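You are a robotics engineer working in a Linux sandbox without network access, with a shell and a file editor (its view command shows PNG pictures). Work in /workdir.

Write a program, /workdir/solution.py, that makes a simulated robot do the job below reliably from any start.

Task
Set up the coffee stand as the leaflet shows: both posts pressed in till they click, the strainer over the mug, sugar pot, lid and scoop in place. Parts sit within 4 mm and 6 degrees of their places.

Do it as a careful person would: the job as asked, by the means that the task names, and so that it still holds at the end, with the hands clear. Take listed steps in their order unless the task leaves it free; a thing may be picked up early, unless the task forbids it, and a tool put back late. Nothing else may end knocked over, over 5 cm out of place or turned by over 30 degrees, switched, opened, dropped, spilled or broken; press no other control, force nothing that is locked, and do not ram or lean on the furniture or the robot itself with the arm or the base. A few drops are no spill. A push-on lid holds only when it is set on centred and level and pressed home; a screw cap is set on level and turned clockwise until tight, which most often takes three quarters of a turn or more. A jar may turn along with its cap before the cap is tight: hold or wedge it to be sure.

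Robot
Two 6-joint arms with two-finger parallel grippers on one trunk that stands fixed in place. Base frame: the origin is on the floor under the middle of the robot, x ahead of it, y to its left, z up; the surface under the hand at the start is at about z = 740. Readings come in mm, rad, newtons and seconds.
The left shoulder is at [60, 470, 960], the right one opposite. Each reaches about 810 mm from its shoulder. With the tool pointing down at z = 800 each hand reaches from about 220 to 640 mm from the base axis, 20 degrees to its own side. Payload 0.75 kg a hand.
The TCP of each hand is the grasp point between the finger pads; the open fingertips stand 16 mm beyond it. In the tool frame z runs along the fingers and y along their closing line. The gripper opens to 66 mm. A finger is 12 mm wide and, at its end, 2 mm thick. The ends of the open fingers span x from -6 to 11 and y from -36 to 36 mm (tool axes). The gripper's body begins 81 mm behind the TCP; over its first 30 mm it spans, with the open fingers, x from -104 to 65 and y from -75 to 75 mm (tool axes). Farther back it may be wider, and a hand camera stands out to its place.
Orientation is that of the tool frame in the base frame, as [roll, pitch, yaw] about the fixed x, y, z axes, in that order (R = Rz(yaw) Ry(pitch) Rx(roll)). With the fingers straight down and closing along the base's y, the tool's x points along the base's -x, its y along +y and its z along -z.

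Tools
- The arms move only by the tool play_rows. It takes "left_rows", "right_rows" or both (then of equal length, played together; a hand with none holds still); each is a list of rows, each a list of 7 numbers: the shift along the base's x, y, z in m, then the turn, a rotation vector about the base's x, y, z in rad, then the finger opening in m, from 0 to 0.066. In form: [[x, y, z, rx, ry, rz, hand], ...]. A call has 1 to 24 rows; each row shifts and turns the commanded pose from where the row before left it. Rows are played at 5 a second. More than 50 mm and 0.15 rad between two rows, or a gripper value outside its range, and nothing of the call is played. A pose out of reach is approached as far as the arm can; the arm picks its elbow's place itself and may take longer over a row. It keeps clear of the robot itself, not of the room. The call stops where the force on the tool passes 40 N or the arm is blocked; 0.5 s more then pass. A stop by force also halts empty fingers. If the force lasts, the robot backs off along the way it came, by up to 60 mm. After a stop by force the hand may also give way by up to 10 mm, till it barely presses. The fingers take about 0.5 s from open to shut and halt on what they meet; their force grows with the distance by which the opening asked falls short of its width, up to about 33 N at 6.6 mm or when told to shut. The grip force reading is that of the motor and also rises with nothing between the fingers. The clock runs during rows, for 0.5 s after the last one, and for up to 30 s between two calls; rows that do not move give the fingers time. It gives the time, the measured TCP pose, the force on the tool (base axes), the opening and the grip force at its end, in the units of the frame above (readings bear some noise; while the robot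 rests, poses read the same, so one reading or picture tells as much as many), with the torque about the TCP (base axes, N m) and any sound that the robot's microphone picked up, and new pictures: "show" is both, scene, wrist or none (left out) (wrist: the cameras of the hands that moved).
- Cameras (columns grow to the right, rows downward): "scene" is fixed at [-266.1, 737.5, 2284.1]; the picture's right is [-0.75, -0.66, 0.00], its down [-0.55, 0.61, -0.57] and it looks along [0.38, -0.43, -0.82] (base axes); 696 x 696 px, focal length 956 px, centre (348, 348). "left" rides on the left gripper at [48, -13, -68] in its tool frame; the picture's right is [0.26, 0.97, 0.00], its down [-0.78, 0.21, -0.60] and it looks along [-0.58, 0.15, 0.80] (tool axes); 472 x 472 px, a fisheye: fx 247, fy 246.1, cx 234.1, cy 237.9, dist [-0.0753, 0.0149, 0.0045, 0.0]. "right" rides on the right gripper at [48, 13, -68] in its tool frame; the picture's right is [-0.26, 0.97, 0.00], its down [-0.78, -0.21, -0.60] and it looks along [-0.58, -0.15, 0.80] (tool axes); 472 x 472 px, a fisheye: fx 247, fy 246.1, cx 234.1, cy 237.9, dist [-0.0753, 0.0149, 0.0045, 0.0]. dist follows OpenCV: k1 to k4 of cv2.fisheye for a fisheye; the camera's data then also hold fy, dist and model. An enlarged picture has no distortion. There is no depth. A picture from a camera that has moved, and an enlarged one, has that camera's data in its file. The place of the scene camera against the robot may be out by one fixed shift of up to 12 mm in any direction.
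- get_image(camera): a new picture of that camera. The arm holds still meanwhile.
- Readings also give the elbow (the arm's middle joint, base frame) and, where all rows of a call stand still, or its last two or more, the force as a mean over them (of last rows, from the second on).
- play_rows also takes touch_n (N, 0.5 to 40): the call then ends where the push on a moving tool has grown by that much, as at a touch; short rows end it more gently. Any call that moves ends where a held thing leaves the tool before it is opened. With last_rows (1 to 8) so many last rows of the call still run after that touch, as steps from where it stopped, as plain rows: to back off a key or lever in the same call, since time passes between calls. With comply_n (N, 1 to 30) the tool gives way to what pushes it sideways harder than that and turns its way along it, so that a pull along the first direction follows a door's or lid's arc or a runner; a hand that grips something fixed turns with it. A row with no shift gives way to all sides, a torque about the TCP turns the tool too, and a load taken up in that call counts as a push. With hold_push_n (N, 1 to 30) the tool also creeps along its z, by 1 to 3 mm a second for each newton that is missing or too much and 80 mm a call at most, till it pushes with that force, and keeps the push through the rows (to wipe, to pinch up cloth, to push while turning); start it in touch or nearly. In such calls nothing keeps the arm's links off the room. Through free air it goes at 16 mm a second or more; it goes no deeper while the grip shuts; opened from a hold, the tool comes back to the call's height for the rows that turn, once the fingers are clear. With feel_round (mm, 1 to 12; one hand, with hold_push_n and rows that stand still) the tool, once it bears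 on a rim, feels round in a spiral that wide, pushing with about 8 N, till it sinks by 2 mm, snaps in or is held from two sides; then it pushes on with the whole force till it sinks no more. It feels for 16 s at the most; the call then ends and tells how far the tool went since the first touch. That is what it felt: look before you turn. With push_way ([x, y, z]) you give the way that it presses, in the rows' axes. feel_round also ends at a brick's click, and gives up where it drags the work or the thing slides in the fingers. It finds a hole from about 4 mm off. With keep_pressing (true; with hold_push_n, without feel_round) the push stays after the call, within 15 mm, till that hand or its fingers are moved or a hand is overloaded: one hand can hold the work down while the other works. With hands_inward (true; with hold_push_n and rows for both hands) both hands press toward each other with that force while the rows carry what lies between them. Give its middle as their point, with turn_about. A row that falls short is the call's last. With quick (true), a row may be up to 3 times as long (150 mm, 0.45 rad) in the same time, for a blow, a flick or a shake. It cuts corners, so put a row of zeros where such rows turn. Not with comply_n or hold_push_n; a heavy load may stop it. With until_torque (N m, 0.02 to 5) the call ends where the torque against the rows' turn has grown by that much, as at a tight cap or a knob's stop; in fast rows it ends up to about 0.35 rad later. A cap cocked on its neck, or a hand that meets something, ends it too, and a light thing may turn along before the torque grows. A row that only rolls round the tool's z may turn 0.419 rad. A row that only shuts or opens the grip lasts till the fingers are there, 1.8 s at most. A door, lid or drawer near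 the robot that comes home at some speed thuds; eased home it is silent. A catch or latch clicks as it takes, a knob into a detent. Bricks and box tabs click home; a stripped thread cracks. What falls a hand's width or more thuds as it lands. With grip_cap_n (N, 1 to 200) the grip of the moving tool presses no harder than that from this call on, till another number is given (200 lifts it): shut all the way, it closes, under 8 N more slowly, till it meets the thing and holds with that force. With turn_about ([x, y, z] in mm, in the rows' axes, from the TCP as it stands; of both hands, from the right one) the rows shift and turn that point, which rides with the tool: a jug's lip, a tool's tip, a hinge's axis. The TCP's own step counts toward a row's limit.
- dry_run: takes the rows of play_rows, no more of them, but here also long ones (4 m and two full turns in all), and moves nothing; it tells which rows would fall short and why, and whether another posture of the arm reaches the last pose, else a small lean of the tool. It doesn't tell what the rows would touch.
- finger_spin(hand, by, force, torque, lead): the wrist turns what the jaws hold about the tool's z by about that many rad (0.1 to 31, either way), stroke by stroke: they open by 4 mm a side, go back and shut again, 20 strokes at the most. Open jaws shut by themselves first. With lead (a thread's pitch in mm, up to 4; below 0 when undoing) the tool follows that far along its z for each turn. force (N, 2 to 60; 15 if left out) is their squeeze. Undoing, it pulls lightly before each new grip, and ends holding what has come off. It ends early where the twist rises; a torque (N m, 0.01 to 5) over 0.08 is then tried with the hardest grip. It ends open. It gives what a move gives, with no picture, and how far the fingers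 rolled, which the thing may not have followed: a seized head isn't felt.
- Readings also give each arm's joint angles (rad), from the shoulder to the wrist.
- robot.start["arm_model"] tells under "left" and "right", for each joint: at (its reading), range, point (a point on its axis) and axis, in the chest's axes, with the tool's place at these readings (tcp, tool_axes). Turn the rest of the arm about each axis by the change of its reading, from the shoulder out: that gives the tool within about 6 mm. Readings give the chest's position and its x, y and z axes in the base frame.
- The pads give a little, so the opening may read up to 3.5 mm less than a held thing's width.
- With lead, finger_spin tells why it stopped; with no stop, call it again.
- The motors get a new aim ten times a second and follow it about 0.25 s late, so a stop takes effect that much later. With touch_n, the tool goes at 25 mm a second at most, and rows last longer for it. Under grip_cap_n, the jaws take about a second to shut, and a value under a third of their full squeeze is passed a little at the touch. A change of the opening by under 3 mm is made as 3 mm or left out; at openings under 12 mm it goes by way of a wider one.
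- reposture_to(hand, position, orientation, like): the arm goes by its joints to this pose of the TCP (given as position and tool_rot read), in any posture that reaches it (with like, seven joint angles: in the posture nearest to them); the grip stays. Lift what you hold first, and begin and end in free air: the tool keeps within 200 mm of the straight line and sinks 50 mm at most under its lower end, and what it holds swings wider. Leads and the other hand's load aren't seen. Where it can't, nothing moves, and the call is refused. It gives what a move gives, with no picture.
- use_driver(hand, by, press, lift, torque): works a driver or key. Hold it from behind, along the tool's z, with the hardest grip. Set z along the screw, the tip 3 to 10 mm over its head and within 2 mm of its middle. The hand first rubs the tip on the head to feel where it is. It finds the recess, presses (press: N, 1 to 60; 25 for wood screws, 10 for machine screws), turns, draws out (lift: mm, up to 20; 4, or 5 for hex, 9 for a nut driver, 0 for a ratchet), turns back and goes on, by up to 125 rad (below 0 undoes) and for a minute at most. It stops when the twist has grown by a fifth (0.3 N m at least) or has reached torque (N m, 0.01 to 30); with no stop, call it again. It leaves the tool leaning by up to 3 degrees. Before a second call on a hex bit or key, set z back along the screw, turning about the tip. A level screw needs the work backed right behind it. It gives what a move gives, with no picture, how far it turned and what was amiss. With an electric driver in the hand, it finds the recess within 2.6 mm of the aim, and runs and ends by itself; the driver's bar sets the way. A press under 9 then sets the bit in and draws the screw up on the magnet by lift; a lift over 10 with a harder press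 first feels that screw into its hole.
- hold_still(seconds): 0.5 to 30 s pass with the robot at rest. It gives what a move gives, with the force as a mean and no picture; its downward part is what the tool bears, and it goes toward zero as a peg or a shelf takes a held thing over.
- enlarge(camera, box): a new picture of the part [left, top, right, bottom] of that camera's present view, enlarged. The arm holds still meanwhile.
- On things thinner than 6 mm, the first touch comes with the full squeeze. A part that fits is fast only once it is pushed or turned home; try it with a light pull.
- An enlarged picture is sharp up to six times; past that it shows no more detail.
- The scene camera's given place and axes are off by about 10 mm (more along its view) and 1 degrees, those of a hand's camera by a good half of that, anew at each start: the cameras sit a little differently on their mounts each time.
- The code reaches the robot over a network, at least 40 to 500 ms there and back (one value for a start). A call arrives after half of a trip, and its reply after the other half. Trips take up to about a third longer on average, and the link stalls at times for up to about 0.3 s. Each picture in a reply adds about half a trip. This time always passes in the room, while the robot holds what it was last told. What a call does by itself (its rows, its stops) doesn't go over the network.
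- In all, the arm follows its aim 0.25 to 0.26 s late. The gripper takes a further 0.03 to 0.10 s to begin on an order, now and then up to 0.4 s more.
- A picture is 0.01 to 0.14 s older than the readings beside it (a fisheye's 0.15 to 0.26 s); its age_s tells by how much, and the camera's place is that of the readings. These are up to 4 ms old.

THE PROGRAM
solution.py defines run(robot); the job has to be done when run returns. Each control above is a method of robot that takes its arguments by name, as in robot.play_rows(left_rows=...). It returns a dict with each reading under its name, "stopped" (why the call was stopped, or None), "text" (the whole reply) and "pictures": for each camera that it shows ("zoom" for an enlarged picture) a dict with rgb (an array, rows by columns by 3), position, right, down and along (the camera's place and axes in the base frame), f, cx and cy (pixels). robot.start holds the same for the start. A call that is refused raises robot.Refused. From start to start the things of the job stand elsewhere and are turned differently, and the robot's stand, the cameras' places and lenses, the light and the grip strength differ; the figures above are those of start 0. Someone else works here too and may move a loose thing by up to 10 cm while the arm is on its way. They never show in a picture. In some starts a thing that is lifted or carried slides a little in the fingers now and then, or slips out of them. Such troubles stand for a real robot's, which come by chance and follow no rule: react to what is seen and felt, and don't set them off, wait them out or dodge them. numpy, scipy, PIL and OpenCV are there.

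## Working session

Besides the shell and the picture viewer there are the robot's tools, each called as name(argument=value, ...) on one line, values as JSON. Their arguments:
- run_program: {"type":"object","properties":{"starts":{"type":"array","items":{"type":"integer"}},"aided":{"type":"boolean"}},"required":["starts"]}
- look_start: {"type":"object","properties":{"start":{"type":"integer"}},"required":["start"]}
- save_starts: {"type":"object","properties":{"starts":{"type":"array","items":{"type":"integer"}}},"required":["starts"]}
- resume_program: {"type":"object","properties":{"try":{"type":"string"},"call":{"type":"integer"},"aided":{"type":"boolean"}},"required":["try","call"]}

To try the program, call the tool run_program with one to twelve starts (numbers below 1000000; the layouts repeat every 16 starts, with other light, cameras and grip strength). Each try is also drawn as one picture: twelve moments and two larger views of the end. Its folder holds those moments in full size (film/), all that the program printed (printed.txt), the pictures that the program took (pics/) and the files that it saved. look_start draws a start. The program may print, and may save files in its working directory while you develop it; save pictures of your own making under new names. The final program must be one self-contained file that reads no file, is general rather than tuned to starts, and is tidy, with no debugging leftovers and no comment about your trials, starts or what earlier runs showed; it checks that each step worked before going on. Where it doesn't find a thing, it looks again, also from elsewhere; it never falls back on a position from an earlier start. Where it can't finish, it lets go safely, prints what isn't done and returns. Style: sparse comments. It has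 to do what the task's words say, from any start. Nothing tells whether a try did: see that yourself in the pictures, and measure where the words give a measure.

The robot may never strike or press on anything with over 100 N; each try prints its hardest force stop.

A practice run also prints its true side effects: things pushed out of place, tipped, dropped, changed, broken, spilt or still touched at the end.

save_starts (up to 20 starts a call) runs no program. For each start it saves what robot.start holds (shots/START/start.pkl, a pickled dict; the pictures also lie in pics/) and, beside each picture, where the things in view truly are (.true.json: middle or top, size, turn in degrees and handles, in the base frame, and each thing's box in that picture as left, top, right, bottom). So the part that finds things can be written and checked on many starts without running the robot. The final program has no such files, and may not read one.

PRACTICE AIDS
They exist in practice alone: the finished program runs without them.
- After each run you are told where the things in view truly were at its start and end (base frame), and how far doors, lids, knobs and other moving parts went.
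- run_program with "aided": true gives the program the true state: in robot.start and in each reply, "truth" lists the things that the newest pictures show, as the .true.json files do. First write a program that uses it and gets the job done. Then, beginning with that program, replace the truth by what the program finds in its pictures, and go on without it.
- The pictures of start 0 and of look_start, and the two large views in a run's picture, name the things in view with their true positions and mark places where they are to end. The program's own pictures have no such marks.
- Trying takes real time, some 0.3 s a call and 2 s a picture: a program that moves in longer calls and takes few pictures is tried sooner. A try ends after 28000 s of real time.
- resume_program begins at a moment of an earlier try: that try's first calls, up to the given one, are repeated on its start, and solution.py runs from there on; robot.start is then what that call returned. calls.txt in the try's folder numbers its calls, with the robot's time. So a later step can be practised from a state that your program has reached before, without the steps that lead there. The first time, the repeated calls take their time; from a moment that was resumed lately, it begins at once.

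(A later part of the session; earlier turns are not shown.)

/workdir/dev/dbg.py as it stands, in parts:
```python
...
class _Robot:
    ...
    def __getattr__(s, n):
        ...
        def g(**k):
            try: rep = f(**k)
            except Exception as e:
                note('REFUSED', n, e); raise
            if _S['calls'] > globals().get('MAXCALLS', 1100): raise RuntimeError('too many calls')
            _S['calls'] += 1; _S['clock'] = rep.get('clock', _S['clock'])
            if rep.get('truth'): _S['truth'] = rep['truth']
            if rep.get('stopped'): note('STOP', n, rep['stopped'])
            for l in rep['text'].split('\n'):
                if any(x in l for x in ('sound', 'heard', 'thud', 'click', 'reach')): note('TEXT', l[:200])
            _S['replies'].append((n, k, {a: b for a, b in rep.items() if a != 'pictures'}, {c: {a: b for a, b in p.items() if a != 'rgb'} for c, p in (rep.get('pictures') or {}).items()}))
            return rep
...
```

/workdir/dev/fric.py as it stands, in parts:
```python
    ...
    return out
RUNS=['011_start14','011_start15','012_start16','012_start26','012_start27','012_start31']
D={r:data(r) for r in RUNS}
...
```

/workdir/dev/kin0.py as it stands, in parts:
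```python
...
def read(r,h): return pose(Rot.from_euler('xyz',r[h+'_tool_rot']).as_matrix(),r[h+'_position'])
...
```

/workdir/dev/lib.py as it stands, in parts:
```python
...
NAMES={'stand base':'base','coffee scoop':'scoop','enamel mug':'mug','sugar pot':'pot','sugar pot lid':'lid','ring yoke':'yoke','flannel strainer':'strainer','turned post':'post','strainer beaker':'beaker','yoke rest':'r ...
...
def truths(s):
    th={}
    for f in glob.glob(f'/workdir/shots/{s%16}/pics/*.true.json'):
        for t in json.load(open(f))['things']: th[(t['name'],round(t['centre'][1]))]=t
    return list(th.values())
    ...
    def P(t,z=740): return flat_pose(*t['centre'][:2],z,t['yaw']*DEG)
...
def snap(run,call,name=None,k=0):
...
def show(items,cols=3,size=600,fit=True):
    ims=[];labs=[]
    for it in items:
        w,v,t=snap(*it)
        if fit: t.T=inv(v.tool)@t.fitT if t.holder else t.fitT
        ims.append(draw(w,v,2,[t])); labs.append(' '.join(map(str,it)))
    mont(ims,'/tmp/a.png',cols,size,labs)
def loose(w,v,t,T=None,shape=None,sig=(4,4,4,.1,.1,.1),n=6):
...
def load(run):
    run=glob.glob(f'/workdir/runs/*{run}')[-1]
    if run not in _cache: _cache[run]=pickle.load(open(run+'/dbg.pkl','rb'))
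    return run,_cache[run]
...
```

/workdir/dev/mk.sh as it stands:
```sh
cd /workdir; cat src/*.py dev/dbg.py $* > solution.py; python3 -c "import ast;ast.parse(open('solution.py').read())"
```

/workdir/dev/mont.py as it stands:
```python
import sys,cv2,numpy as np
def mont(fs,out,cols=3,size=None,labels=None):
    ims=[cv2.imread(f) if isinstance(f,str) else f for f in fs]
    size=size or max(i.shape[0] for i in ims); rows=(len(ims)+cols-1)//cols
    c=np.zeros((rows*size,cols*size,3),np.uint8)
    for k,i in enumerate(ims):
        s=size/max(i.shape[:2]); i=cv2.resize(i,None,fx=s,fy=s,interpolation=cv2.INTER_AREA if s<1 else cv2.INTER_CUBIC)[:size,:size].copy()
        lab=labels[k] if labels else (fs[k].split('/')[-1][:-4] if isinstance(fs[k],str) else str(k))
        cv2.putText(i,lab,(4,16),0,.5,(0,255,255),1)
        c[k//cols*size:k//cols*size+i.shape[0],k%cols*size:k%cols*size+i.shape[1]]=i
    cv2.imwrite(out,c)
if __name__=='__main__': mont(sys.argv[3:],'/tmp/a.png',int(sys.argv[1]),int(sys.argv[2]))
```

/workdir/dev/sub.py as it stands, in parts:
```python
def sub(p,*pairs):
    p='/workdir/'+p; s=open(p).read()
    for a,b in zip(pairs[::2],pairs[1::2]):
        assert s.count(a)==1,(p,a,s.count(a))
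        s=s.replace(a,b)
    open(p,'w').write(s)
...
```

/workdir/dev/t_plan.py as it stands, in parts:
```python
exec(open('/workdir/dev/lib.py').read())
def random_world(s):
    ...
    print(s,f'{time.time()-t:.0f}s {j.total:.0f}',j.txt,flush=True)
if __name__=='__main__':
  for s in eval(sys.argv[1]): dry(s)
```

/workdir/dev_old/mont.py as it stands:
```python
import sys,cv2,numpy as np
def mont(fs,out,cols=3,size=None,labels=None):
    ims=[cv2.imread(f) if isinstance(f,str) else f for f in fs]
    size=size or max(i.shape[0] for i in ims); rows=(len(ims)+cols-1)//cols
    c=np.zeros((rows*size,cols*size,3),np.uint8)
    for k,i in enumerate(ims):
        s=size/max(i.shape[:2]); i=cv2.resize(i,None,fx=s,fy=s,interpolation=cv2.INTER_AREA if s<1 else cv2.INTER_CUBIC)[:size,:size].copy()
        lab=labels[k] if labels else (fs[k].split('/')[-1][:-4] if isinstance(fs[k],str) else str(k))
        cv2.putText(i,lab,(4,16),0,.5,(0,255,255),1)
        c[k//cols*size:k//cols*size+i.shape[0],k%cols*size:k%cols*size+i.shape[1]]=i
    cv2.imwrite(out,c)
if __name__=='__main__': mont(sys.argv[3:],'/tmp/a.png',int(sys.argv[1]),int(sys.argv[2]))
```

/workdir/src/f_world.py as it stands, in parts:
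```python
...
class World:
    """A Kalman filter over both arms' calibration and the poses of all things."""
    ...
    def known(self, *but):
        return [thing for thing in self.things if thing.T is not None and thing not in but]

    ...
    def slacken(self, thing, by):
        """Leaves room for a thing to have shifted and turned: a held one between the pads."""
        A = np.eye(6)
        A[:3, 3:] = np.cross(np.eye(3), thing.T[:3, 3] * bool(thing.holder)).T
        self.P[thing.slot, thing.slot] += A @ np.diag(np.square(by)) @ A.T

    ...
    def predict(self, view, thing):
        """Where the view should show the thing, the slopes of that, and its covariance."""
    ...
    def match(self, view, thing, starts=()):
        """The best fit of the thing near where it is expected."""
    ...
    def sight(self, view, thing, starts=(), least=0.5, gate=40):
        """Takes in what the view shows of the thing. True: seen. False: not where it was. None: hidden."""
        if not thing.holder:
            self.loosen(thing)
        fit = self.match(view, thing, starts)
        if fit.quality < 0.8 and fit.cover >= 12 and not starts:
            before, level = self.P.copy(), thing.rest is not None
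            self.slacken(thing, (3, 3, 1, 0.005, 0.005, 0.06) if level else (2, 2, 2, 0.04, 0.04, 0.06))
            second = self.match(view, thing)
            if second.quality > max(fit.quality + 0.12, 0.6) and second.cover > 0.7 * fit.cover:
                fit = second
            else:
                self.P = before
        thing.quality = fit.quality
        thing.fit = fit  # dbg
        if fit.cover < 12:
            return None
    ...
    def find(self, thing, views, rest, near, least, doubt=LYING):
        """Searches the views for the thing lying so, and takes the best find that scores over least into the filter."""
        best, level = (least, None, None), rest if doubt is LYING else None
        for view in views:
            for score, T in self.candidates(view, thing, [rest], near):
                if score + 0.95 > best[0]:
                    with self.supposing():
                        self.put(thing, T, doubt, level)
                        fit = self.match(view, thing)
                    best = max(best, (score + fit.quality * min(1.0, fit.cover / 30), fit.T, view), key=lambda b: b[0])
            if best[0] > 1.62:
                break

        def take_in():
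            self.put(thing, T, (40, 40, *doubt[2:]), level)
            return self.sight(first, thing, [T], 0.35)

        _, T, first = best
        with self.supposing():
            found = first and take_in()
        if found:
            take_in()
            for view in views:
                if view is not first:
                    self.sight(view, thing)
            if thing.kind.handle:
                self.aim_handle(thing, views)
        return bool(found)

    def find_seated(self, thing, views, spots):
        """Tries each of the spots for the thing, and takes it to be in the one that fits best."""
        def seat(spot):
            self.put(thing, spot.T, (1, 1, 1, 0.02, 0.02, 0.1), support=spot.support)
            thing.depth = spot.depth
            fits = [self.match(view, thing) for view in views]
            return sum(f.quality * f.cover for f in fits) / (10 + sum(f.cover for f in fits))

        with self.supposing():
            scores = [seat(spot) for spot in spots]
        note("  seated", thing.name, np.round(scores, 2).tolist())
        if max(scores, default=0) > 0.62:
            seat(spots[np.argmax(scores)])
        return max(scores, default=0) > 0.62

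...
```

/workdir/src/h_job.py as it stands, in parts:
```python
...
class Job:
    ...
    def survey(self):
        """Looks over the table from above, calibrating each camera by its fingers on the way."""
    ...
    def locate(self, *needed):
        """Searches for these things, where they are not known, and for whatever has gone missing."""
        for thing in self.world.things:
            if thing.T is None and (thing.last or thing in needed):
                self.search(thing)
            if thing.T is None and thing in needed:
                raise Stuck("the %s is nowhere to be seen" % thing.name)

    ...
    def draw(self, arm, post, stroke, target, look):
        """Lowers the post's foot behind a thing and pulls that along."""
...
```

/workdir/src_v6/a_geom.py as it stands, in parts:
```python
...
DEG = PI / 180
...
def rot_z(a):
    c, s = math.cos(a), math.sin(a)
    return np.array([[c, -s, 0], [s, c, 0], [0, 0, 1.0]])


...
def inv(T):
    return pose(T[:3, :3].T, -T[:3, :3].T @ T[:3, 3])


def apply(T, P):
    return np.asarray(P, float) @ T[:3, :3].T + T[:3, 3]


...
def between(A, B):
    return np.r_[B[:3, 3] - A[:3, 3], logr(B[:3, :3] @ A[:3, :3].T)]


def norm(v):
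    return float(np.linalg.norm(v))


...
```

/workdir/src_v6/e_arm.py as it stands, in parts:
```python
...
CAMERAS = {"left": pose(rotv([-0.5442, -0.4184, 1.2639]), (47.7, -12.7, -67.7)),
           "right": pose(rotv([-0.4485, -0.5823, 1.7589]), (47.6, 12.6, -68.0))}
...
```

run_program(starts=[32,33,34,35,36,37,38,39,40,41,42,43], aided=true)

```text
start 32: the program ran to its end; ended at 44 s after 26 calls; force stops 0; side effects: none; picture: runs/017_start32/film.png
truly, at the start (base frame, mm): stand base middle [321.0, 48.0, 752.0], turned -58.0 degrees; coffee scoop middle [595.0, 57.0, 746.0], turned 5.0 degrees; enamel mug middle [508.0, 19.0, 768.0], turned -47.0 degrees; sugar pot middle [690.0, -341.0, 763.0], turned -139.0 degrees; sugar pot lid middle [369.0, -293.0, 753.0], turned -88.0 degrees; ring yoke middle [376.0, 293.0, 754.0], turned -108.0 degrees; flannel strainer middle [518.0, -257.0, 796.0], turned -43.0 degrees; turned post middle [620.0, 359.0, 827.0], turned -100.0 degrees; turned post middle [610.0, 300.0, 827.0], turned -100.0 degrees; yoke rest middle [402.0, 258.0, 746.0], turned -66.0 degrees; strainer beaker middle [534.0, -239.0, 780.0], turned -113.0 degrees; peg block middle [610.0, 300.0, 751.0], turned -100.0 degrees
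truly, at the end (base frame, mm): stand base middle [321.0, 48.0, 752.0], turned -58.0 degrees; coffee scoop middle [595.0, 57.0, 746.0], turned 5.0 degrees; enamel mug middle [508.0, 19.0, 768.0], turned -47.0 degrees; sugar pot middle [690.0, -341.0, 763.0], turned -139.0 degrees; sugar pot lid middle [369.0, -293.0, 753.0], turned -88.0 degrees; ring yoke middle [376.0, 293.0, 754.0], turned -108.0 degrees; flannel strainer middle [518.0, -257.0, 796.0], turned -43.0 degrees; turned post middle [620.0, 359.0, 827.0], turned -100.0 degrees; turned post middle [610.0, 300.0, 827.0], turned -100.0 degrees

start 33: the program ran to its end; ended at 39 s after 26 calls; force stops 0; side effects: none; picture: runs/017_start33/film.png
truly, at the start (base frame, mm): stand base middle [398.0, 32.0, 752.0], turned -6.0 degrees; coffee scoop middle [662.0, 350.0, 746.0], turned 35.0 degrees; enamel mug middle [428.0, -101.0, 768.0], turned -122.0 degrees; sugar pot middle [479.0, -387.0, 763.0], turned 140.0 degrees; sugar pot lid middle [624.0, 67.0, 753.0], turned -119.0 degrees; ring yoke middle [315.0, 281.0, 746.0], turned 144.0 degrees; flannel strainer middle [566.0, -243.0, 796.0], turned -23.0 degrees; turned post middle [547.0, 436.0, 827.0], turned -87.0 degrees; turned post middle [550.0, 376.0, 827.0], turned -87.0 degrees; yoke rest middle [465.0, 300.0, 746.0], turned -90.0 degrees; strainer beaker middle [576.0, -221.0, 780.0], turned -93.0 degrees; peg block middle [550.0, 376.0, 751.0], turned -87.0 degrees
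truly, at the end (base frame, mm): stand base middle [398.0, 32.0, 752.0], turned -6.0 degrees; coffee scoop middle [662.0, 350.0, 746.0], turned 35.0 degrees; enamel mug middle [428.0, -101.0, 768.0], turned -122.0 degrees; sugar pot middle [479.0, -387.0, 763.0], turned 140.0 degrees; sugar pot lid middle [624.0, 67.0, 753.0], turned -119.0 degrees; ring yoke middle [315.0, 281.0, 746.0], turned 144.0 degrees; flannel strainer middle [566.0, -243.0, 796.0], turned -23.0 degrees; turned post middle [547.0, 436.0, 827.0], turned -87.0 degrees; turned post middle [550.0, 376.0, 827.0], turned -87.0 degrees

start 34: the program ran to its end; ended at 47 s after 26 calls; force stops 0; side effects: none; picture: runs/017_start34/film.png
truly, at the start (base frame, mm): stand base middle [437.0, 61.0, 752.0], turned -129.0 degrees; coffee scoop middle [633.0, 115.0, 746.0], turned 163.0 degrees; enamel mug middle [316.0, -125.0, 768.0], turned -176.0 degrees; sugar pot middle [522.0, -422.0, 763.0], turned -21.0 degrees; sugar pot lid middle [402.0, -279.0, 753.0], turned 9.0 degrees; ring yoke middle [403.0, 276.0, 754.0], turned 163.0 degrees; flannel strainer middle [520.0, -166.0, 796.0], turned -54.0 degrees; turned post middle [627.0, 340.0, 827.0], turned -91.0 degrees; turned post middle [626.0, 280.0, 827.0], turned -91.0 degrees; strainer beaker middle [539.0, -152.0, 780.0], turned -124.0 degrees
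truly, at the end (base frame, mm): stand base middle [437.0, 61.0, 752.0], turned -129.0 degrees; coffee scoop middle [633.0, 115.0, 746.0], turned 163.0 degrees; enamel mug middle [316.0, -125.0, 768.0], turned -176.0 degrees; sugar pot middle [522.0, -422.0, 763.0], turned -21.0 degrees; sugar pot lid middle [402.0, -279.0, 753.0], turned 9.0 degrees; ring yoke middle [403.0, 276.0, 754.0], turned 163.0 degrees; flannel strainer middle [520.0, -166.0, 796.0], turned -54.0 degrees; turned post middle [627.0, 340.0, 827.0], turned -91.0 degrees; turned post middle [626.0, 280.0, 827.0], turned -91.0 degrees

start 35: the program ran to its end; ended at 41 s after 26 calls; force stops 0; side effects: none; picture: runs/017_start35/film.png
truly, at the start (base frame, mm): stand base middle [425.0, 26.0, 752.0], turned -152.0 degrees; coffee scoop middle [667.0, 259.0, 746.0], turned 172.0 degrees; enamel mug middle [383.0, -183.0, 768.0], turned -49.0 degrees; sugar pot middle [452.0, -297.0, 763.0], turned 39.0 degrees; sugar pot lid middle [701.0, -218.0, 753.0], turned -15.0 degrees; ring yoke middle [409.0, 256.0, 753.0], turned -69.0 degrees; flannel strainer middle [571.0, -234.0, 796.0], turned -5.0 degrees; turned post middle [586.0, 371.0, 827.0], turned -107.0 degrees; turned post middle [569.0, 314.0, 827.0], turned -107.0 degrees; strainer beaker middle [574.0, -210.0, 780.0], turned -75.0 degrees
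truly, at the end (base frame, mm): stand base middle [425.0, 26.0, 752.0], turned -152.0 degrees; coffee scoop middle [667.0, 259.0, 746.0], turned 172.0 degrees; enamel mug middle [383.0, -183.0, 768.0], turned -49.0 degrees; sugar pot middle [452.0, -297.0, 763.0], turned 39.0 degrees; sugar pot lid middle [701.0, -218.0, 753.0], turned -15.0 degrees; ring yoke middle [409.0, 256.0, 753.0], turned -69.0 degrees; flannel strainer middle [571.0, -234.0, 796.0], turned -5.0 degrees; turned post middle [586.0, 371.0, 827.0], turned -107.0 degrees; turned post middle [569.0, 314.0, 827.0], turned -107.0 degrees

start 36: the program ran to its end; ended at 49 s after 26 calls; force stops 0; side effects: none; picture: runs/017_start36/film.png
truly, at the start (base frame, mm): stand base middle [506.0, 64.0, 752.0], turned -175.0 degrees; coffee scoop middle [431.0, -111.0, 746.0], turned 26.0 degrees; enamel mug middle [645.0, -148.0, 768.0], turned -49.0 degrees; sugar pot middle [587.0, -466.0, 763.0], turned 61.0 degrees; sugar pot lid middle [324.0, -172.0, 753.0], turned 45.0 degrees; ring yoke middle [300.0, 238.0, 746.0], turned 107.0 degrees; flannel strainer middle [520.0, -195.0, 796.0], turned -1.0 degrees; turned post middle [588.0, 322.0, 827.0], turned -77.0 degrees; turned post middle [602.0, 263.0, 827.0], turned -77.0 degrees; strainer beaker middle [521.0, -171.0, 780.0], turned -71.0 degrees; yoke rest middle [465.0, 300.0, 746.0], turned -90.0 degrees; peg block middle [602.0, 263.0, 751.0], turned -77.0 degrees
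truly, at the end (base frame, mm): stand base middle [506.0, 64.0, 752.0], turned -175.0 degrees; coffee scoop middle [431.0, -111.0, 746.0], turned 26.0 degrees; enamel mug middle [645.0, -148.0, 768.0], turned -49.0 degrees; sugar pot middle [587.0, -466.0, 763.0], turned 61.0 degrees; sugar pot lid middle [324.0, -172.0, 753.0], turned 45.0 degrees; ring yoke middle [300.0, 238.0, 746.0], turned 107.0 degrees; flannel strainer middle [520.0, -195.0, 796.0], turned -1.0 degrees; turned post middle [588.0, 322.0, 827.0], turned -77.0 degrees; turned post middle [602.0, 263.0, 827.0], turned -77.0 degrees

start 37: the program ran to its end; ended at 45 s after 26 calls; force stops 0; side effects: none; picture: runs/017_start37/film.png
truly, at the start (base frame, mm): stand base middle [558.0, -22.0, 752.0], turned -87.0 degrees; coffee scoop middle [665.0, 310.0, 746.0], turned 131.0 degrees; enamel mug middle [331.0, -80.0, 768.0], turned -55.0 degrees; sugar pot middle [496.0, -302.0, 763.0], turned -30.0 degrees; sugar pot lid middle [455.0, -488.0, 753.0], turned 58.0 degrees; ring yoke middle [360.0, 237.0, 754.0], turned 176.0 degrees; flannel strainer middle [622.0, -261.0, 796.0], turned -24.0 degrees; turned post middle [561.0, 381.0, 827.0], turned -89.0 degrees; turned post middle [562.0, 321.0, 827.0], turned -89.0 degrees; strainer beaker middle [632.0, -240.0, 780.0], turned -94.0 degrees; yoke rest middle [423.0, 289.0, 746.0], turned -85.0 degrees
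truly, at the end (base frame, mm): stand base middle [558.0, -22.0, 752.0], turned -87.0 degrees; coffee scoop middle [665.0, 310.0, 746.0], turned 131.0 degrees; enamel mug middle [331.0, -80.0, 768.0], turned -55.0 degrees; sugar pot middle [496.0, -302.0, 763.0], turned -30.0 degrees; sugar pot lid middle [455.0, -488.0, 753.0], turned 58.0 degrees; ring yoke middle [360.0, 237.0, 754.0], turned 176.0 degrees; flannel strainer middle [622.0, -261.0, 796.0], turned -24.0 degrees; turned post middle [561.0, 381.0, 827.0], turned -89.0 degrees; turned post middle [562.0, 321.0, 827.0], turned -89.0 degrees

start 38: the program ran to its end; ended at 47 s after 26 calls; force stops 0; side effects: none; picture: runs/017_start38/film.png
truly, at the start (base frame, mm): stand base middle [543.0, 32.0, 752.0], turned 28.0 degrees; coffee scoop middle [501.0, 380.0, 746.0], turned 125.0 degrees; enamel mug middle [525.0, -337.0, 768.0], turned -104.0 degrees; sugar pot middle [346.0, 105.0, 763.0], turned 19.0 degrees; sugar pot lid middle [332.0, -134.0, 753.0], turned -132.0 degrees; ring yoke middle [434.0, 277.0, 755.0], turned 34.0 degrees; flannel strainer middle [589.0, -179.0, 796.0], turned -18.0 degrees; turned post middle [585.0, 315.0, 827.0], turned -94.0 degrees; turned post middle [581.0, 255.0, 827.0], turned -94.0 degrees; strainer beaker middle [596.0, -157.0, 780.0], turned -88.0 degrees; yoke rest middle [440.0, 328.0, 746.0], turned -72.0 degrees; peg block middle [581.0, 255.0, 751.0], turned -94.0 degrees
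truly, at the end (base frame, mm): stand base middle [543.0, 32.0, 752.0], turned 28.0 degrees; coffee scoop middle [501.0, 380.0, 746.0], turned 125.0 degrees; enamel mug middle [525.0, -337.0, 768.0], turned -104.0 degrees; sugar pot middle [346.0, 105.0, 763.0], turned 19.0 degrees; sugar pot lid middle [332.0, -134.0, 753.0], turned -132.0 degrees; ring yoke middle [434.0, 277.0, 755.0], turned 34.0 degrees; flannel strainer middle [589.0, -179.0, 796.0], turned -18.0 degrees; turned post middle [585.0, 315.0, 827.0], turned -94.0 degrees; turned post middle [581.0, 255.0, 827.0], turned -94.0 degrees

start 39: the program ran to its end; ended at 44 s after 26 calls; force stops 0; side effects: none; picture: runs/017_start39/film.png
truly, at the start (base frame, mm): stand base middle [456.0, 89.0, 752.0], turned 157.0 degrees; coffee scoop middle [643.0, 197.0, 746.0], turned -11.0 degrees; enamel mug middle [375.0, -303.0, 768.0], turned -106.0 degrees; sugar pot middle [314.0, -108.0, 763.0], turned 57.0 degrees; sugar pot lid middle [607.0, -84.0, 753.0], turned -94.0 degrees; ring yoke middle [412.0, 288.0, 754.0], turned 64.0 degrees; flannel strainer middle [664.0, -197.0, 796.0], turned -20.0 degrees; turned post middle [596.0, 423.0, 827.0], turned -89.0 degrees; turned post middle [597.0, 363.0, 827.0], turned -89.0 degrees; yoke rest middle [465.0, 301.0, 746.0], turned -90.0 degrees; strainer beaker middle [672.0, -174.0, 780.0], turned -90.0 degrees
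truly, at the end (base frame, mm): stand base middle [456.0, 89.0, 752.0], turned 157.0 degrees; coffee scoop middle [643.0, 197.0, 746.0], turned -11.0 degrees; enamel mug middle [375.0, -303.0, 768.0], turned -106.0 degrees; sugar pot middle [314.0, -108.0, 763.0], turned 57.0 degrees; sugar pot lid middle [607.0, -84.0, 753.0], turned -94.0 degrees; ring yoke middle [412.0, 288.0, 754.0], turned 64.0 degrees; flannel strainer middle [664.0, -197.0, 796.0], turned -20.0 degrees; turned post middle [596.0, 423.0, 827.0], turned -89.0 degrees; turned post middle [597.0, 363.0, 827.0], turned -89.0 degrees

start 40: the program ran to its end; ended at 51 s after 26 calls; force stops 0; side effects: none; picture: runs/017_start40/film.png
truly, at the start (base frame, mm): stand base middle [438.0, -39.0, 752.0], turned 162.0 degrees; coffee scoop middle [635.0, 30.0, 746.0], turned 137.0 degrees; enamel mug middle [608.0, -384.0, 768.0], turned 22.0 degrees; sugar pot middle [633.0, -120.0, 763.0], turned -55.0 degrees; sugar pot lid middle [413.0, -353.0, 753.0], turned 107.0 degrees; ring yoke middle [437.0, 240.0, 757.0], turned -130.0 degrees; flannel strainer middle [540.0, -248.0, 796.0], turned -30.0 degrees; turned post middle [665.0, 338.0, 827.0], turned -107.0 degrees; turned post middle [648.0, 281.0, 827.0], turned -107.0 degrees; strainer beaker middle [552.0, -228.0, 780.0], turned -100.0 degrees; yoke rest middle [465.0, 250.0, 746.0], turned -90.0 degrees; peg block middle [648.0, 281.0, 751.0], turned -107.0 degrees
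truly, at the end (base frame, mm): stand base middle [438.0, -39.0, 752.0], turned 162.0 degrees; coffee scoop middle [635.0, 30.0, 746.0], turned 137.0 degrees; enamel mug middle [608.0, -384.0, 768.0], turned 22.0 degrees; sugar pot middle [633.0, -120.0, 763.0], turned -55.0 degrees; sugar pot lid middle [413.0, -353.0, 753.0], turned 107.0 degrees; ring yoke middle [437.0, 240.0, 757.0], turned -130.0 degrees; flannel strainer middle [540.0, -248.0, 796.0], turned -30.0 degrees; turned post middle [665.0, 338.0, 827.0], turned -107.0 degrees; turned post middle [648.0, 281.0, 827.0], turned -107.0 degrees

start 41: the program ran to its end; ended at 44 s after 26 calls; force stops 0; side effects: none; picture: runs/017_start41/film.png
truly, at the start (base frame, mm): stand base middle [488.0, -18.0, 752.0], turned -13.0 degrees; coffee scoop middle [484.0, 97.0, 746.0], turned 79.0 degrees; enamel mug middle [421.0, -295.0, 768.0], turned 114.0 degrees; sugar pot middle [625.0, -423.0, 763.0], turned -148.0 degrees; sugar pot lid middle [276.0, -313.0, 753.0], turned 18.0 degrees; ring yoke middle [336.0, 290.0, 746.0], turned 82.0 degrees; flannel strainer middle [576.0, -278.0, 796.0], turned 19.0 degrees; turned post middle [562.0, 321.0, 827.0], turned -82.0 degrees; turned post middle [570.0, 262.0, 827.0], turned -82.0 degrees; yoke rest middle [465.0, 200.0, 746.0], turned -90.0 degrees; strainer beaker middle [569.0, -255.0, 780.0], turned -51.0 degrees; peg block middle [570.0, 262.0, 751.0], turned -82.0 degrees
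truly, at the end (base frame, mm): stand base middle [488.0, -18.0, 752.0], turned -13.0 degrees; coffee scoop middle [484.0, 97.0, 746.0], turned 79.0 degrees; enamel mug middle [421.0, -295.0, 768.0], turned 114.0 degrees; sugar pot middle [625.0, -423.0, 763.0], turned -148.0 degrees; sugar pot lid middle [276.0, -313.0, 753.0], turned 18.0 degrees; ring yoke middle [336.0, 290.0, 746.0], turned 82.0 degrees; flannel strainer middle [576.0, -278.0, 796.0], turned 19.0 degrees; turned post middle [562.0, 321.0, 827.0], turned -82.0 degrees; turned post middle [570.0, 262.0, 827.0], turned -82.0 degrees

start 42: the program ran to its end; ended at 52 s after 26 calls; force stops 0; side effects: none; picture: runs/017_start42/film.png
truly, at the start (base frame, mm): stand base middle [564.0, 191.0, 752.0], turned 33.0 degrees; coffee scoop middle [462.0, 449.0, 746.0], turned -10.0 degrees; enamel mug middle [348.0, 170.0, 768.0], turned -125.0 degrees; sugar pot middle [325.0, 2.0, 763.0], turned 47.0 degrees; sugar pot lid middle [562.0, -242.0, 753.0], turned 97.0 degrees; ring yoke middle [296.0, 326.0, 754.0], turned 160.0 degrees; flannel strainer middle [532.0, -7.0, 796.0], turned 7.0 degrees; turned post middle [607.0, 496.0, 827.0], turned -96.0 degrees; turned post middle [601.0, 437.0, 827.0], turned -96.0 degrees; yoke rest middle [361.0, 346.0, 746.0], turned -91.0 degrees; strainer beaker middle [529.0, 17.0, 780.0], turned -63.0 degrees; peg block middle [601.0, 437.0, 751.0], turned -96.0 degrees
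truly, at the end (base frame, mm): stand base middle [564.0, 191.0, 752.0], turned 33.0 degrees; coffee scoop middle [462.0, 449.0, 746.0], turned -10.0 degrees; enamel mug middle [348.0, 170.0, 768.0], turned -125.0 degrees; sugar pot middle [325.0, 2.0, 763.0], turned 47.0 degrees; sugar pot lid middle [562.0, -242.0, 753.0], turned 97.0 degrees; ring yoke middle [296.0, 326.0, 754.0], turned 160.0 degrees; flannel strainer middle [532.0, -7.0, 796.0], turned 7.0 degrees; turned post middle [607.0, 496.0, 827.0], turned -96.0 degrees; turned post middle [601.0, 437.0, 827.0], turned -96.0 degrees; yoke rest middle [361.0, 346.0, 746.0], turned -91.0 degrees

start 43: the program ran to its end; ended at 46 s after 26 calls; force stops 0; side effects: none; picture: runs/017_start43/film.png
truly, at the start (base frame, mm): stand base middle [473.0, 197.0, 752.0], turned 175.0 degrees; coffee scoop middle [502.0, -41.0, 746.0], turned -144.0 degrees; enamel mug middle [326.0, 7.0, 768.0], turned 13.0 degrees; sugar pot middle [613.0, -190.0, 763.0], turned -88.0 degrees; sugar pot lid middle [651.0, -355.0, 753.0], turned -42.0 degrees; ring yoke middle [369.0, 406.0, 746.0], turned 61.0 degrees; flannel strainer middle [530.0, -160.0, 796.0], turned 0.0 degrees; turned post middle [571.0, 435.0, 827.0], turned -69.0 degrees; turned post middle [593.0, 379.0, 827.0], turned -69.0 degrees; strainer beaker middle [530.0, -136.0, 780.0], turned -70.0 degrees; yoke rest middle [465.0, 350.0, 746.0], turned -90.0 degrees; peg block middle [593.0, 379.0, 751.0], turned -69.0 degrees
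truly, at the end (base frame, mm): stand base middle [473.0, 197.0, 752.0], turned 175.0 degrees; coffee scoop middle [502.0, -41.0, 746.0], turned -144.0 degrees; enamel mug middle [326.0, 7.0, 768.0], turned 13.0 degrees; sugar pot middle [613.0, -190.0, 763.0], turned -88.0 degrees; sugar pot lid middle [651.0, -355.0, 753.0], turned -42.0 degrees; ring yoke middle [369.0, 406.0, 746.0], turned 61.0 degrees; flannel strainer middle [530.0, -160.0, 796.0], turned 0.0 degrees; turned post middle [571.0, 435.0, 827.0], turned -69.0 degrees; turned post middle [593.0, 379.0, 827.0], turned -69.0 degrees; yoke rest middle [465.0, 350.0, 746.0], turned -90.0 degrees
```

```bash
cd /workdir && export OMP_NUM_THREADS=1 OPENBLAS_NUM_THREADS=1 && cat > dev/t_replay.py <<'E'
exec(open('/workdir/dev/lib.py').read())
class Replay:
    class Refused(Exception): pass
    def __init__(s,run):
        s.run,s.S=load(run); s.i=s.k=0; s.n=int(s.run.split('start')[1])
        s.start=s.S.get('start') or pickle.load(open(f'/workdir/shots/{s.n}/start.pkl','rb'))
        s.pics=sorted(glob.glob(f'{s.run}/pics/*_zoom.png'),key=lambda f:int(f.split('/')[-1].split('_')[0]))
    def __getattr__(s,n):
        def g(**k):
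            m,_,r,p=s.S['replies'][s.i]; s.i+=1; assert m==n,(m,n,s.i); r=dict(r)
            if n=='enlarge': r['pictures']={'zoom':dict(p['zoom'],rgb=cv2.imread(s.pics[s.k])[:,:,::-1].copy())}; s.k+=1
            return r
        return g
def replay(run):
    r=Replay(run); j=Job(r); w=j.world; keep=[]; fa=World.find_all
    w.find_all=lambda views:(keep.extend(views),fa(w,views)); t0=time.process_time(); j.survey(); t0=time.process_time()-t0; del w.find_all
    tr=truths(r.n); A=[];B=[];N=[]
    for t in w.known():
        n=t.name.split('_')[0]; c=[x for x in tr if NAMES.get(x['name'])==n]
        if c: m=apply(t.pose,{'mug':(0,-10,28),'strainer':(0,-24,-24)}.get(n,t.kind.mid)); A.append(m[:2]); B.append(min(c,key=lambda x:norm(m-x['centre']))['centre'][:2]); N.append(t.name)
    A,B=np.array(A),np.array(B,float); a,b=A-A.mean(0),B-B.mean(0); th=math.atan2((a[:,0]*b[:,1]-a[:,1]*b[:,0]).sum(),(a*b).sum()); res=np.linalg.norm(a@rot_z(th)[:2,:2].T-b,axis=1)
    bad=[]
    for v in keep:
        for t in w.known(w.leaflet,w.beaker):
            f=w.match(v,t)
            if f.cover>25 and f.quality<0.35: bad.append(f'{t.name[:4]}{v.arm.side[0]}{f.quality:.1f}')
    print(run,f'{t0:.0f}s abs{np.linalg.norm(A-B,axis=1).max():.0f} rel{res.max():.1f}',N[res.argmax()],[t.name for t in w.things if t.T is None] or '',*bad,flush=True)
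    return w,keep
RUNS=['015_start0','013_start1','013_start2','013_start3','013_start4','014_start5','015_start6','015_start7','014_start8','015_start9','016_start10','016_start11','014_start12','016_start13','016_start14','011_start15']+[x.split('/')[-1] for x in sorted(glob.glob('/workdir/runs/01[7]_*'))]
if __name__=='__main__':
    for run in eval(sys.argv[1]): replay(run)
E
(python3 dev/t_replay.py "RUNS[::2]" > /tmp/w0 2>&1 & python3 dev/t_replay.py "RUNS[1::2]" > /tmp/w1 2>&1; wait; cat /tmp/w0 /tmp/w1 | cut -c1-200)
```

```text
015_start0 32s abs4 rel1.1 rest 
013_start2 28s abs9 rel1.4 pot 
013_start4 29s abs7 rel1.5 mug 
015_start6 28s abs4 rel3.7 beaker 
014_start8 28s abs8 rel1.2 lid 
016_start10 25s abs7 rel2.8 pot 
014_start12 30s abs3 rel1.4 pot 
016_start14 29s abs5 rel1.3 lid 
017_start32 30s abs3 rel1.2 rest 
017_start34 23s abs8 rel1.9 pot 
017_start36 25s abs6 rel1.6 strainer 
017_start38 29s abs4 rel2.8 beaker 
017_start40 25s abs7 rel2.4 beaker 
017_start42 30s abs13 rel10.3 lid  strar0.3 lidr0.2
013_start1 29s abs6 rel1.3 strainer 
013_start3 25s abs3 rel1.7 strainer 
014_start5 29s abs11 rel1.1 lid 
015_start7 29s abs7 rel1.1 mug 
015_start9 30s abs10 rel2.1 scoop 
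016_start11 25s abs26 rel15.9 mug  scool0.0 mugr0.1 mugr0.1
016_start13 35s abs7 rel1.6 beaker 
011_start15 29s abs6 rel1.2 mug 
017_start33 25s abs5 rel1.4 scoop 
017_start35 23s abs4 rel1.6 lid 
017_start37 28s abs13 rel1.7 lid 
017_start39 28s abs6 rel0.7 mug 
017_start41 27s abs11 rel2.3 scoop 
017_start43 26s abs3 rel1.1 strainer 
```

```bash
cd /workdir && export OMP_NUM_THREADS=1 OPENBLAS_NUM_THREADS=1 && cat > dev/t_replay1.py <<'E'
import sys
_a=sys.argv; __name__='x'; exec(open('/workdir/dev/t_replay.py').read())
_s=World.sight; ids={}
def si(w,v,t,*a,**k):
    T=w.predict(v,t); A=inv(v.T)@T[0]; r=_s(w,v,t,*a,**k); n=ids.setdefault(id(v),len(ids)); v.locate(); d=between(A,inv(v.T)@t.T)
    if r is not None and not a: print(f'{t.name} {v.arm.side[0]}{n} {r} q{t.fit.quality:.2f} c{t.fit.cover:.0f} sd{math.sqrt(np.trace(T[2][:3,:3])):.1f} d{norm(d[:3]):.1f}',end=' | ')
    elif r is not None: print(f'\n{t.name} {v.arm.side[0]}{n} first q{t.fit.quality:.2f}',end=' | ')
    return r
World.sight=si
_f=World.sight_fingers
World.sight_fingers=lambda w,v:print('fingers',round(_f(w,v),2),between(CAMERAS[v.arm.side],v.arm.camera)*[1,1,1,57,57,57])
w,V=replay(_a[1]); print([a.offsets/DEG for a in w.arms])
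mont([draw(w,v,2) for v in V],'/tmp/a.png',4,470,[str(ids.get(id(v))) for v in V])
E
python3 dev/t_replay1.py 017_start42
```

```text
fingers 0.99 [-2.97 -5.21 -5.67  0.18  0.02 -0.38]
fingers 0.93 [-3.23 -5.39 -5.92  0.16  0.11 -0.59]
fingers 0.98 [-4.17  4.15  6.53 -0.19  0.17  0.33]
fingers 0.91 [-4.57  4.18  6.26 -0.25  0.38  0.46]

base l0 first q1.00 | 
base l0 first q1.00 | base l1 True q1.00 c35 sd11.0 d3.3 | base l2 True q0.98 c113 sd5.0 d1.9 | base l3 True q0.99 c79 sd3.8 d0.7 | base r6 True q0.73 c22 sd39.6 d12.7 | base r7 True q0.93 c35 sd13.4 d30.6 | 
block l2 first q1.00 | 
block l2 first q1.00 | block l1 True q0.85 c105 sd5.2 d0.8 | block l0 True q0.76 c103 sd3.3 d0.2 | block l3 True q0.74 c28 sd6.3 d1.0 | 
yoke l3 first q0.89 | 
yoke l3 first q0.89 | yoke l1 True q0.86 c97 sd5.3 d0.6 | yoke l2 True q0.89 c38 sd3.9 d0.8 | 
strainer l2 first q0.90 | 
strainer l2 first q0.90 | strainer l3 True q0.67 c75 sd5.3 d0.5 | strainer r6 False q0.21 c21 sd6.3 d0.0 | strainer r7 True q0.67 c73 sd6.6 d5.8 | 
pot l2 first q0.93 | 
pot l2 first q0.93 | pot l3 True q0.97 c23 sd8.1 d0.6 | pot r6 True q0.67 c31 sd8.8 d18.3 | 
lid r6 first q0.98 | 
lid r6 first q0.98 | lid l3 True q0.99 c27 sd23.3 d4.0 | lid r5 True q0.98 c41 sd10.6 d15.8 | lid r7 False q0.21 c42 sd15.5 d10.8 | 
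mug l1 first q0.58 | 
mug l1 first q0.58 | mug l2 False q0.49 c114 sd4.8 d0.0 | mug l3 True q0.51 c126 sd5.7 d0.4 | 
rest l1 first q0.97 | 
rest l1 first q0.97 | rest l0 True q0.83 c36 sd4.5 d2.0 | rest l2 True q0.97 c26 sd4.9 d0.5 | rest l3 True q0.99 c47 sd5.9 d1.2 | 
scoop l1 first q0.99 | 
scoop l1 first q0.99 | scoop l0 True q0.99 c41 sd5.0 d0.5 | scoop l3 True q1.00 c23 sd9.2 d0.3 | 017_start42 28s abs13 rel10.3 lid  strar0.3 lidr0.2
[array([ 0.38, -0.02, -0.15,  1.57, -0.88, -0.29]), array([ 1.43, -1.7 ,  0.47, -2.61,  0.96,  3.54])]
```

```bash
cd /workdir && export OMP_NUM_THREADS=1 OPENBLAS_NUM_THREADS=1 && cat > /tmp/e.py <<'E'
exec(open('/workdir/dev/sub.py').read())
sub('src/f_world.py',
'''                if view is not first:
                    self.sight(view, thing)
''','''                if view is not first and self.trusts(view, thing):
                    self.sight(view, thing)
''',
'''    def find_seated(self, thing, views, spots):
''','''    def trusts(self, view, thing):
        """A view that is hardly calibrated yet has to show most of the thing, or the fit may slide along an edge."""
        if np.trace(self.predict(view, thing)[2][:3, :3]) < 12 ** 2:
            return True
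        fit = self.match(view, thing)
        return fit.quality > 0.8 and fit.length > 3.5 * thing.kind.radius

    def find_seated(self, thing, views, spots):
''')
E
python3 /tmp/e.py; sed -i "s/c{t.fit.cover:.0f} sd/c{t.fit.cover:.0f} L{t.fit.length\/t.kind.radius:.1f} sd/" dev/t_replay1.py
(python3 dev/t_replay.py "RUNS[::2]" > /tmp/w0 2>&1 & python3 dev/t_replay.py "RUNS[1::2]" > /tmp/w1 2>&1; wait; cat /tmp/w0 /tmp/w1 | cut -c5-200 | tr '\n' ';')
```

```text
start0 33s abs4 rel1.1 rest ;start2 30s abs9 rel1.4 pot ;start4 35s abs7 rel1.5 mug ;start6 35s abs4 rel3.3 beaker ;start8 33s abs8 rel1.1 strainer ;start10 30s abs7 rel1.7 lid ;start12 33s abs3 rel1.4 pot ;start14 31s abs5 rel1.3 beaker ;start32 37s abs3 rel1.1 rest ;start34 33s abs8 rel1.9 pot ;start36 31s abs6 rel1.6 strainer ;start38 35s abs4 rel2.8 beaker ;start40 34s abs7 rel1.3 beaker ;start42 32s abs4 rel3.5 beaker ;start1 30s abs6 rel1.3 strainer ;start3 31s abs2 rel0.8 scoop ;start5 33s abs11 rel0.6 strainer ;start7 35s abs7 rel1.1 strainer ;start9 34s abs10 rel3.2 scoop ;start11 30s abs7 rel2.7 mug ;start13 34s abs7 rel3.4 yoke ;start15 32s abs6 rel1.0 mug ;start33 33s abs5 rel1.3 scoop ;start35 33s abs4 rel1.6 lid ;start37 34s abs13 rel1.2 mug ;start39 36s abs6 rel0.6 mug ;start41 39s abs10 rel1.4 pot ;start43 27s abs4 rel1.4 base ;
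```

```bash
cd /workdir && export OMP_NUM_THREADS=1 OPENBLAS_NUM_THREADS=1 && cat > /tmp/e.py <<'E'
exec(open('/workdir/dev/sub.py').read())
sub('src/f_world.py',
'''            before, level = self.P.copy(), thing.rest is not None
            self.slacken(thing, (3, 3, 1, 0.005, 0.005, 0.06) if level else (2, 2, 2, 0.04, 0.04, 0.06))
''','''            before, level, far = self.P.copy(), thing.rest is not None, 14 if fit.quality < 0.5 and not thing.goal else 3
            self.slacken(thing, (far, far, 1, 0.005, 0.005, 0.06) if level else (2, 2, 2, 0.04, 0.04, 0.06))
''')
E
python3 /tmp/e.py; sed -i 's/14 if fit.quality < 0.5 and not thing.goal else 3/14 if fit.quality < 0.5 and thing is self.base else 3/' src/f_world.py; cat > /tmp/t.py <<'E'
exec(open('/workdir/dev/lib.py').read())
for c in (368,376,384):
    w,v,t=snap('016_start11',c,'base'); A=t.T; r=w.sight(v,t); print(c,r,t.quality,between(A,t.T)*[1,1,1,57,57,57],[ (x.name,w.sight(v,x),round(x.quality,2)) for x in (w.mug,w.pot,w.lid,w.scoop)],w.scoop.seat[:3,3])
E
python3 /tmp/t.py
```

```text
368 True 0.8695187563593286 [31.42 -4.08  0.    0.12 -0.42 -1.55] [('mug', True, np.float64(0.72)), ('pot', None, 0.0), ('lid', True, np.float64(0.85)), ('scoop', True, np.float64(0.98))] [85.03 35.14  7.21]
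376 True 0.8649667073709056 [31.05 -4.11 -0.03  0.11 -0.36 -1.54] [('mug', True, np.float64(0.76)), ('pot', None, 0.0), ('lid', True, np.float64(0.89)), ('scoop', True, np.float64(0.98))] [85.06 35.2   7.22]
384 True 0.8651881328450337 [30.65 -4.46 -0.05  0.11 -0.35 -1.51] [('mug', True, np.float64(0.74)), ('pot', None, 0.0), ('lid', True, np.float64(0.86)), ('scoop', True, np.float64(0.98))] [85.02 35.24  7.19]
```

```bash
cd /workdir && sh dev/mk.sh
```

```text
(no output)
```

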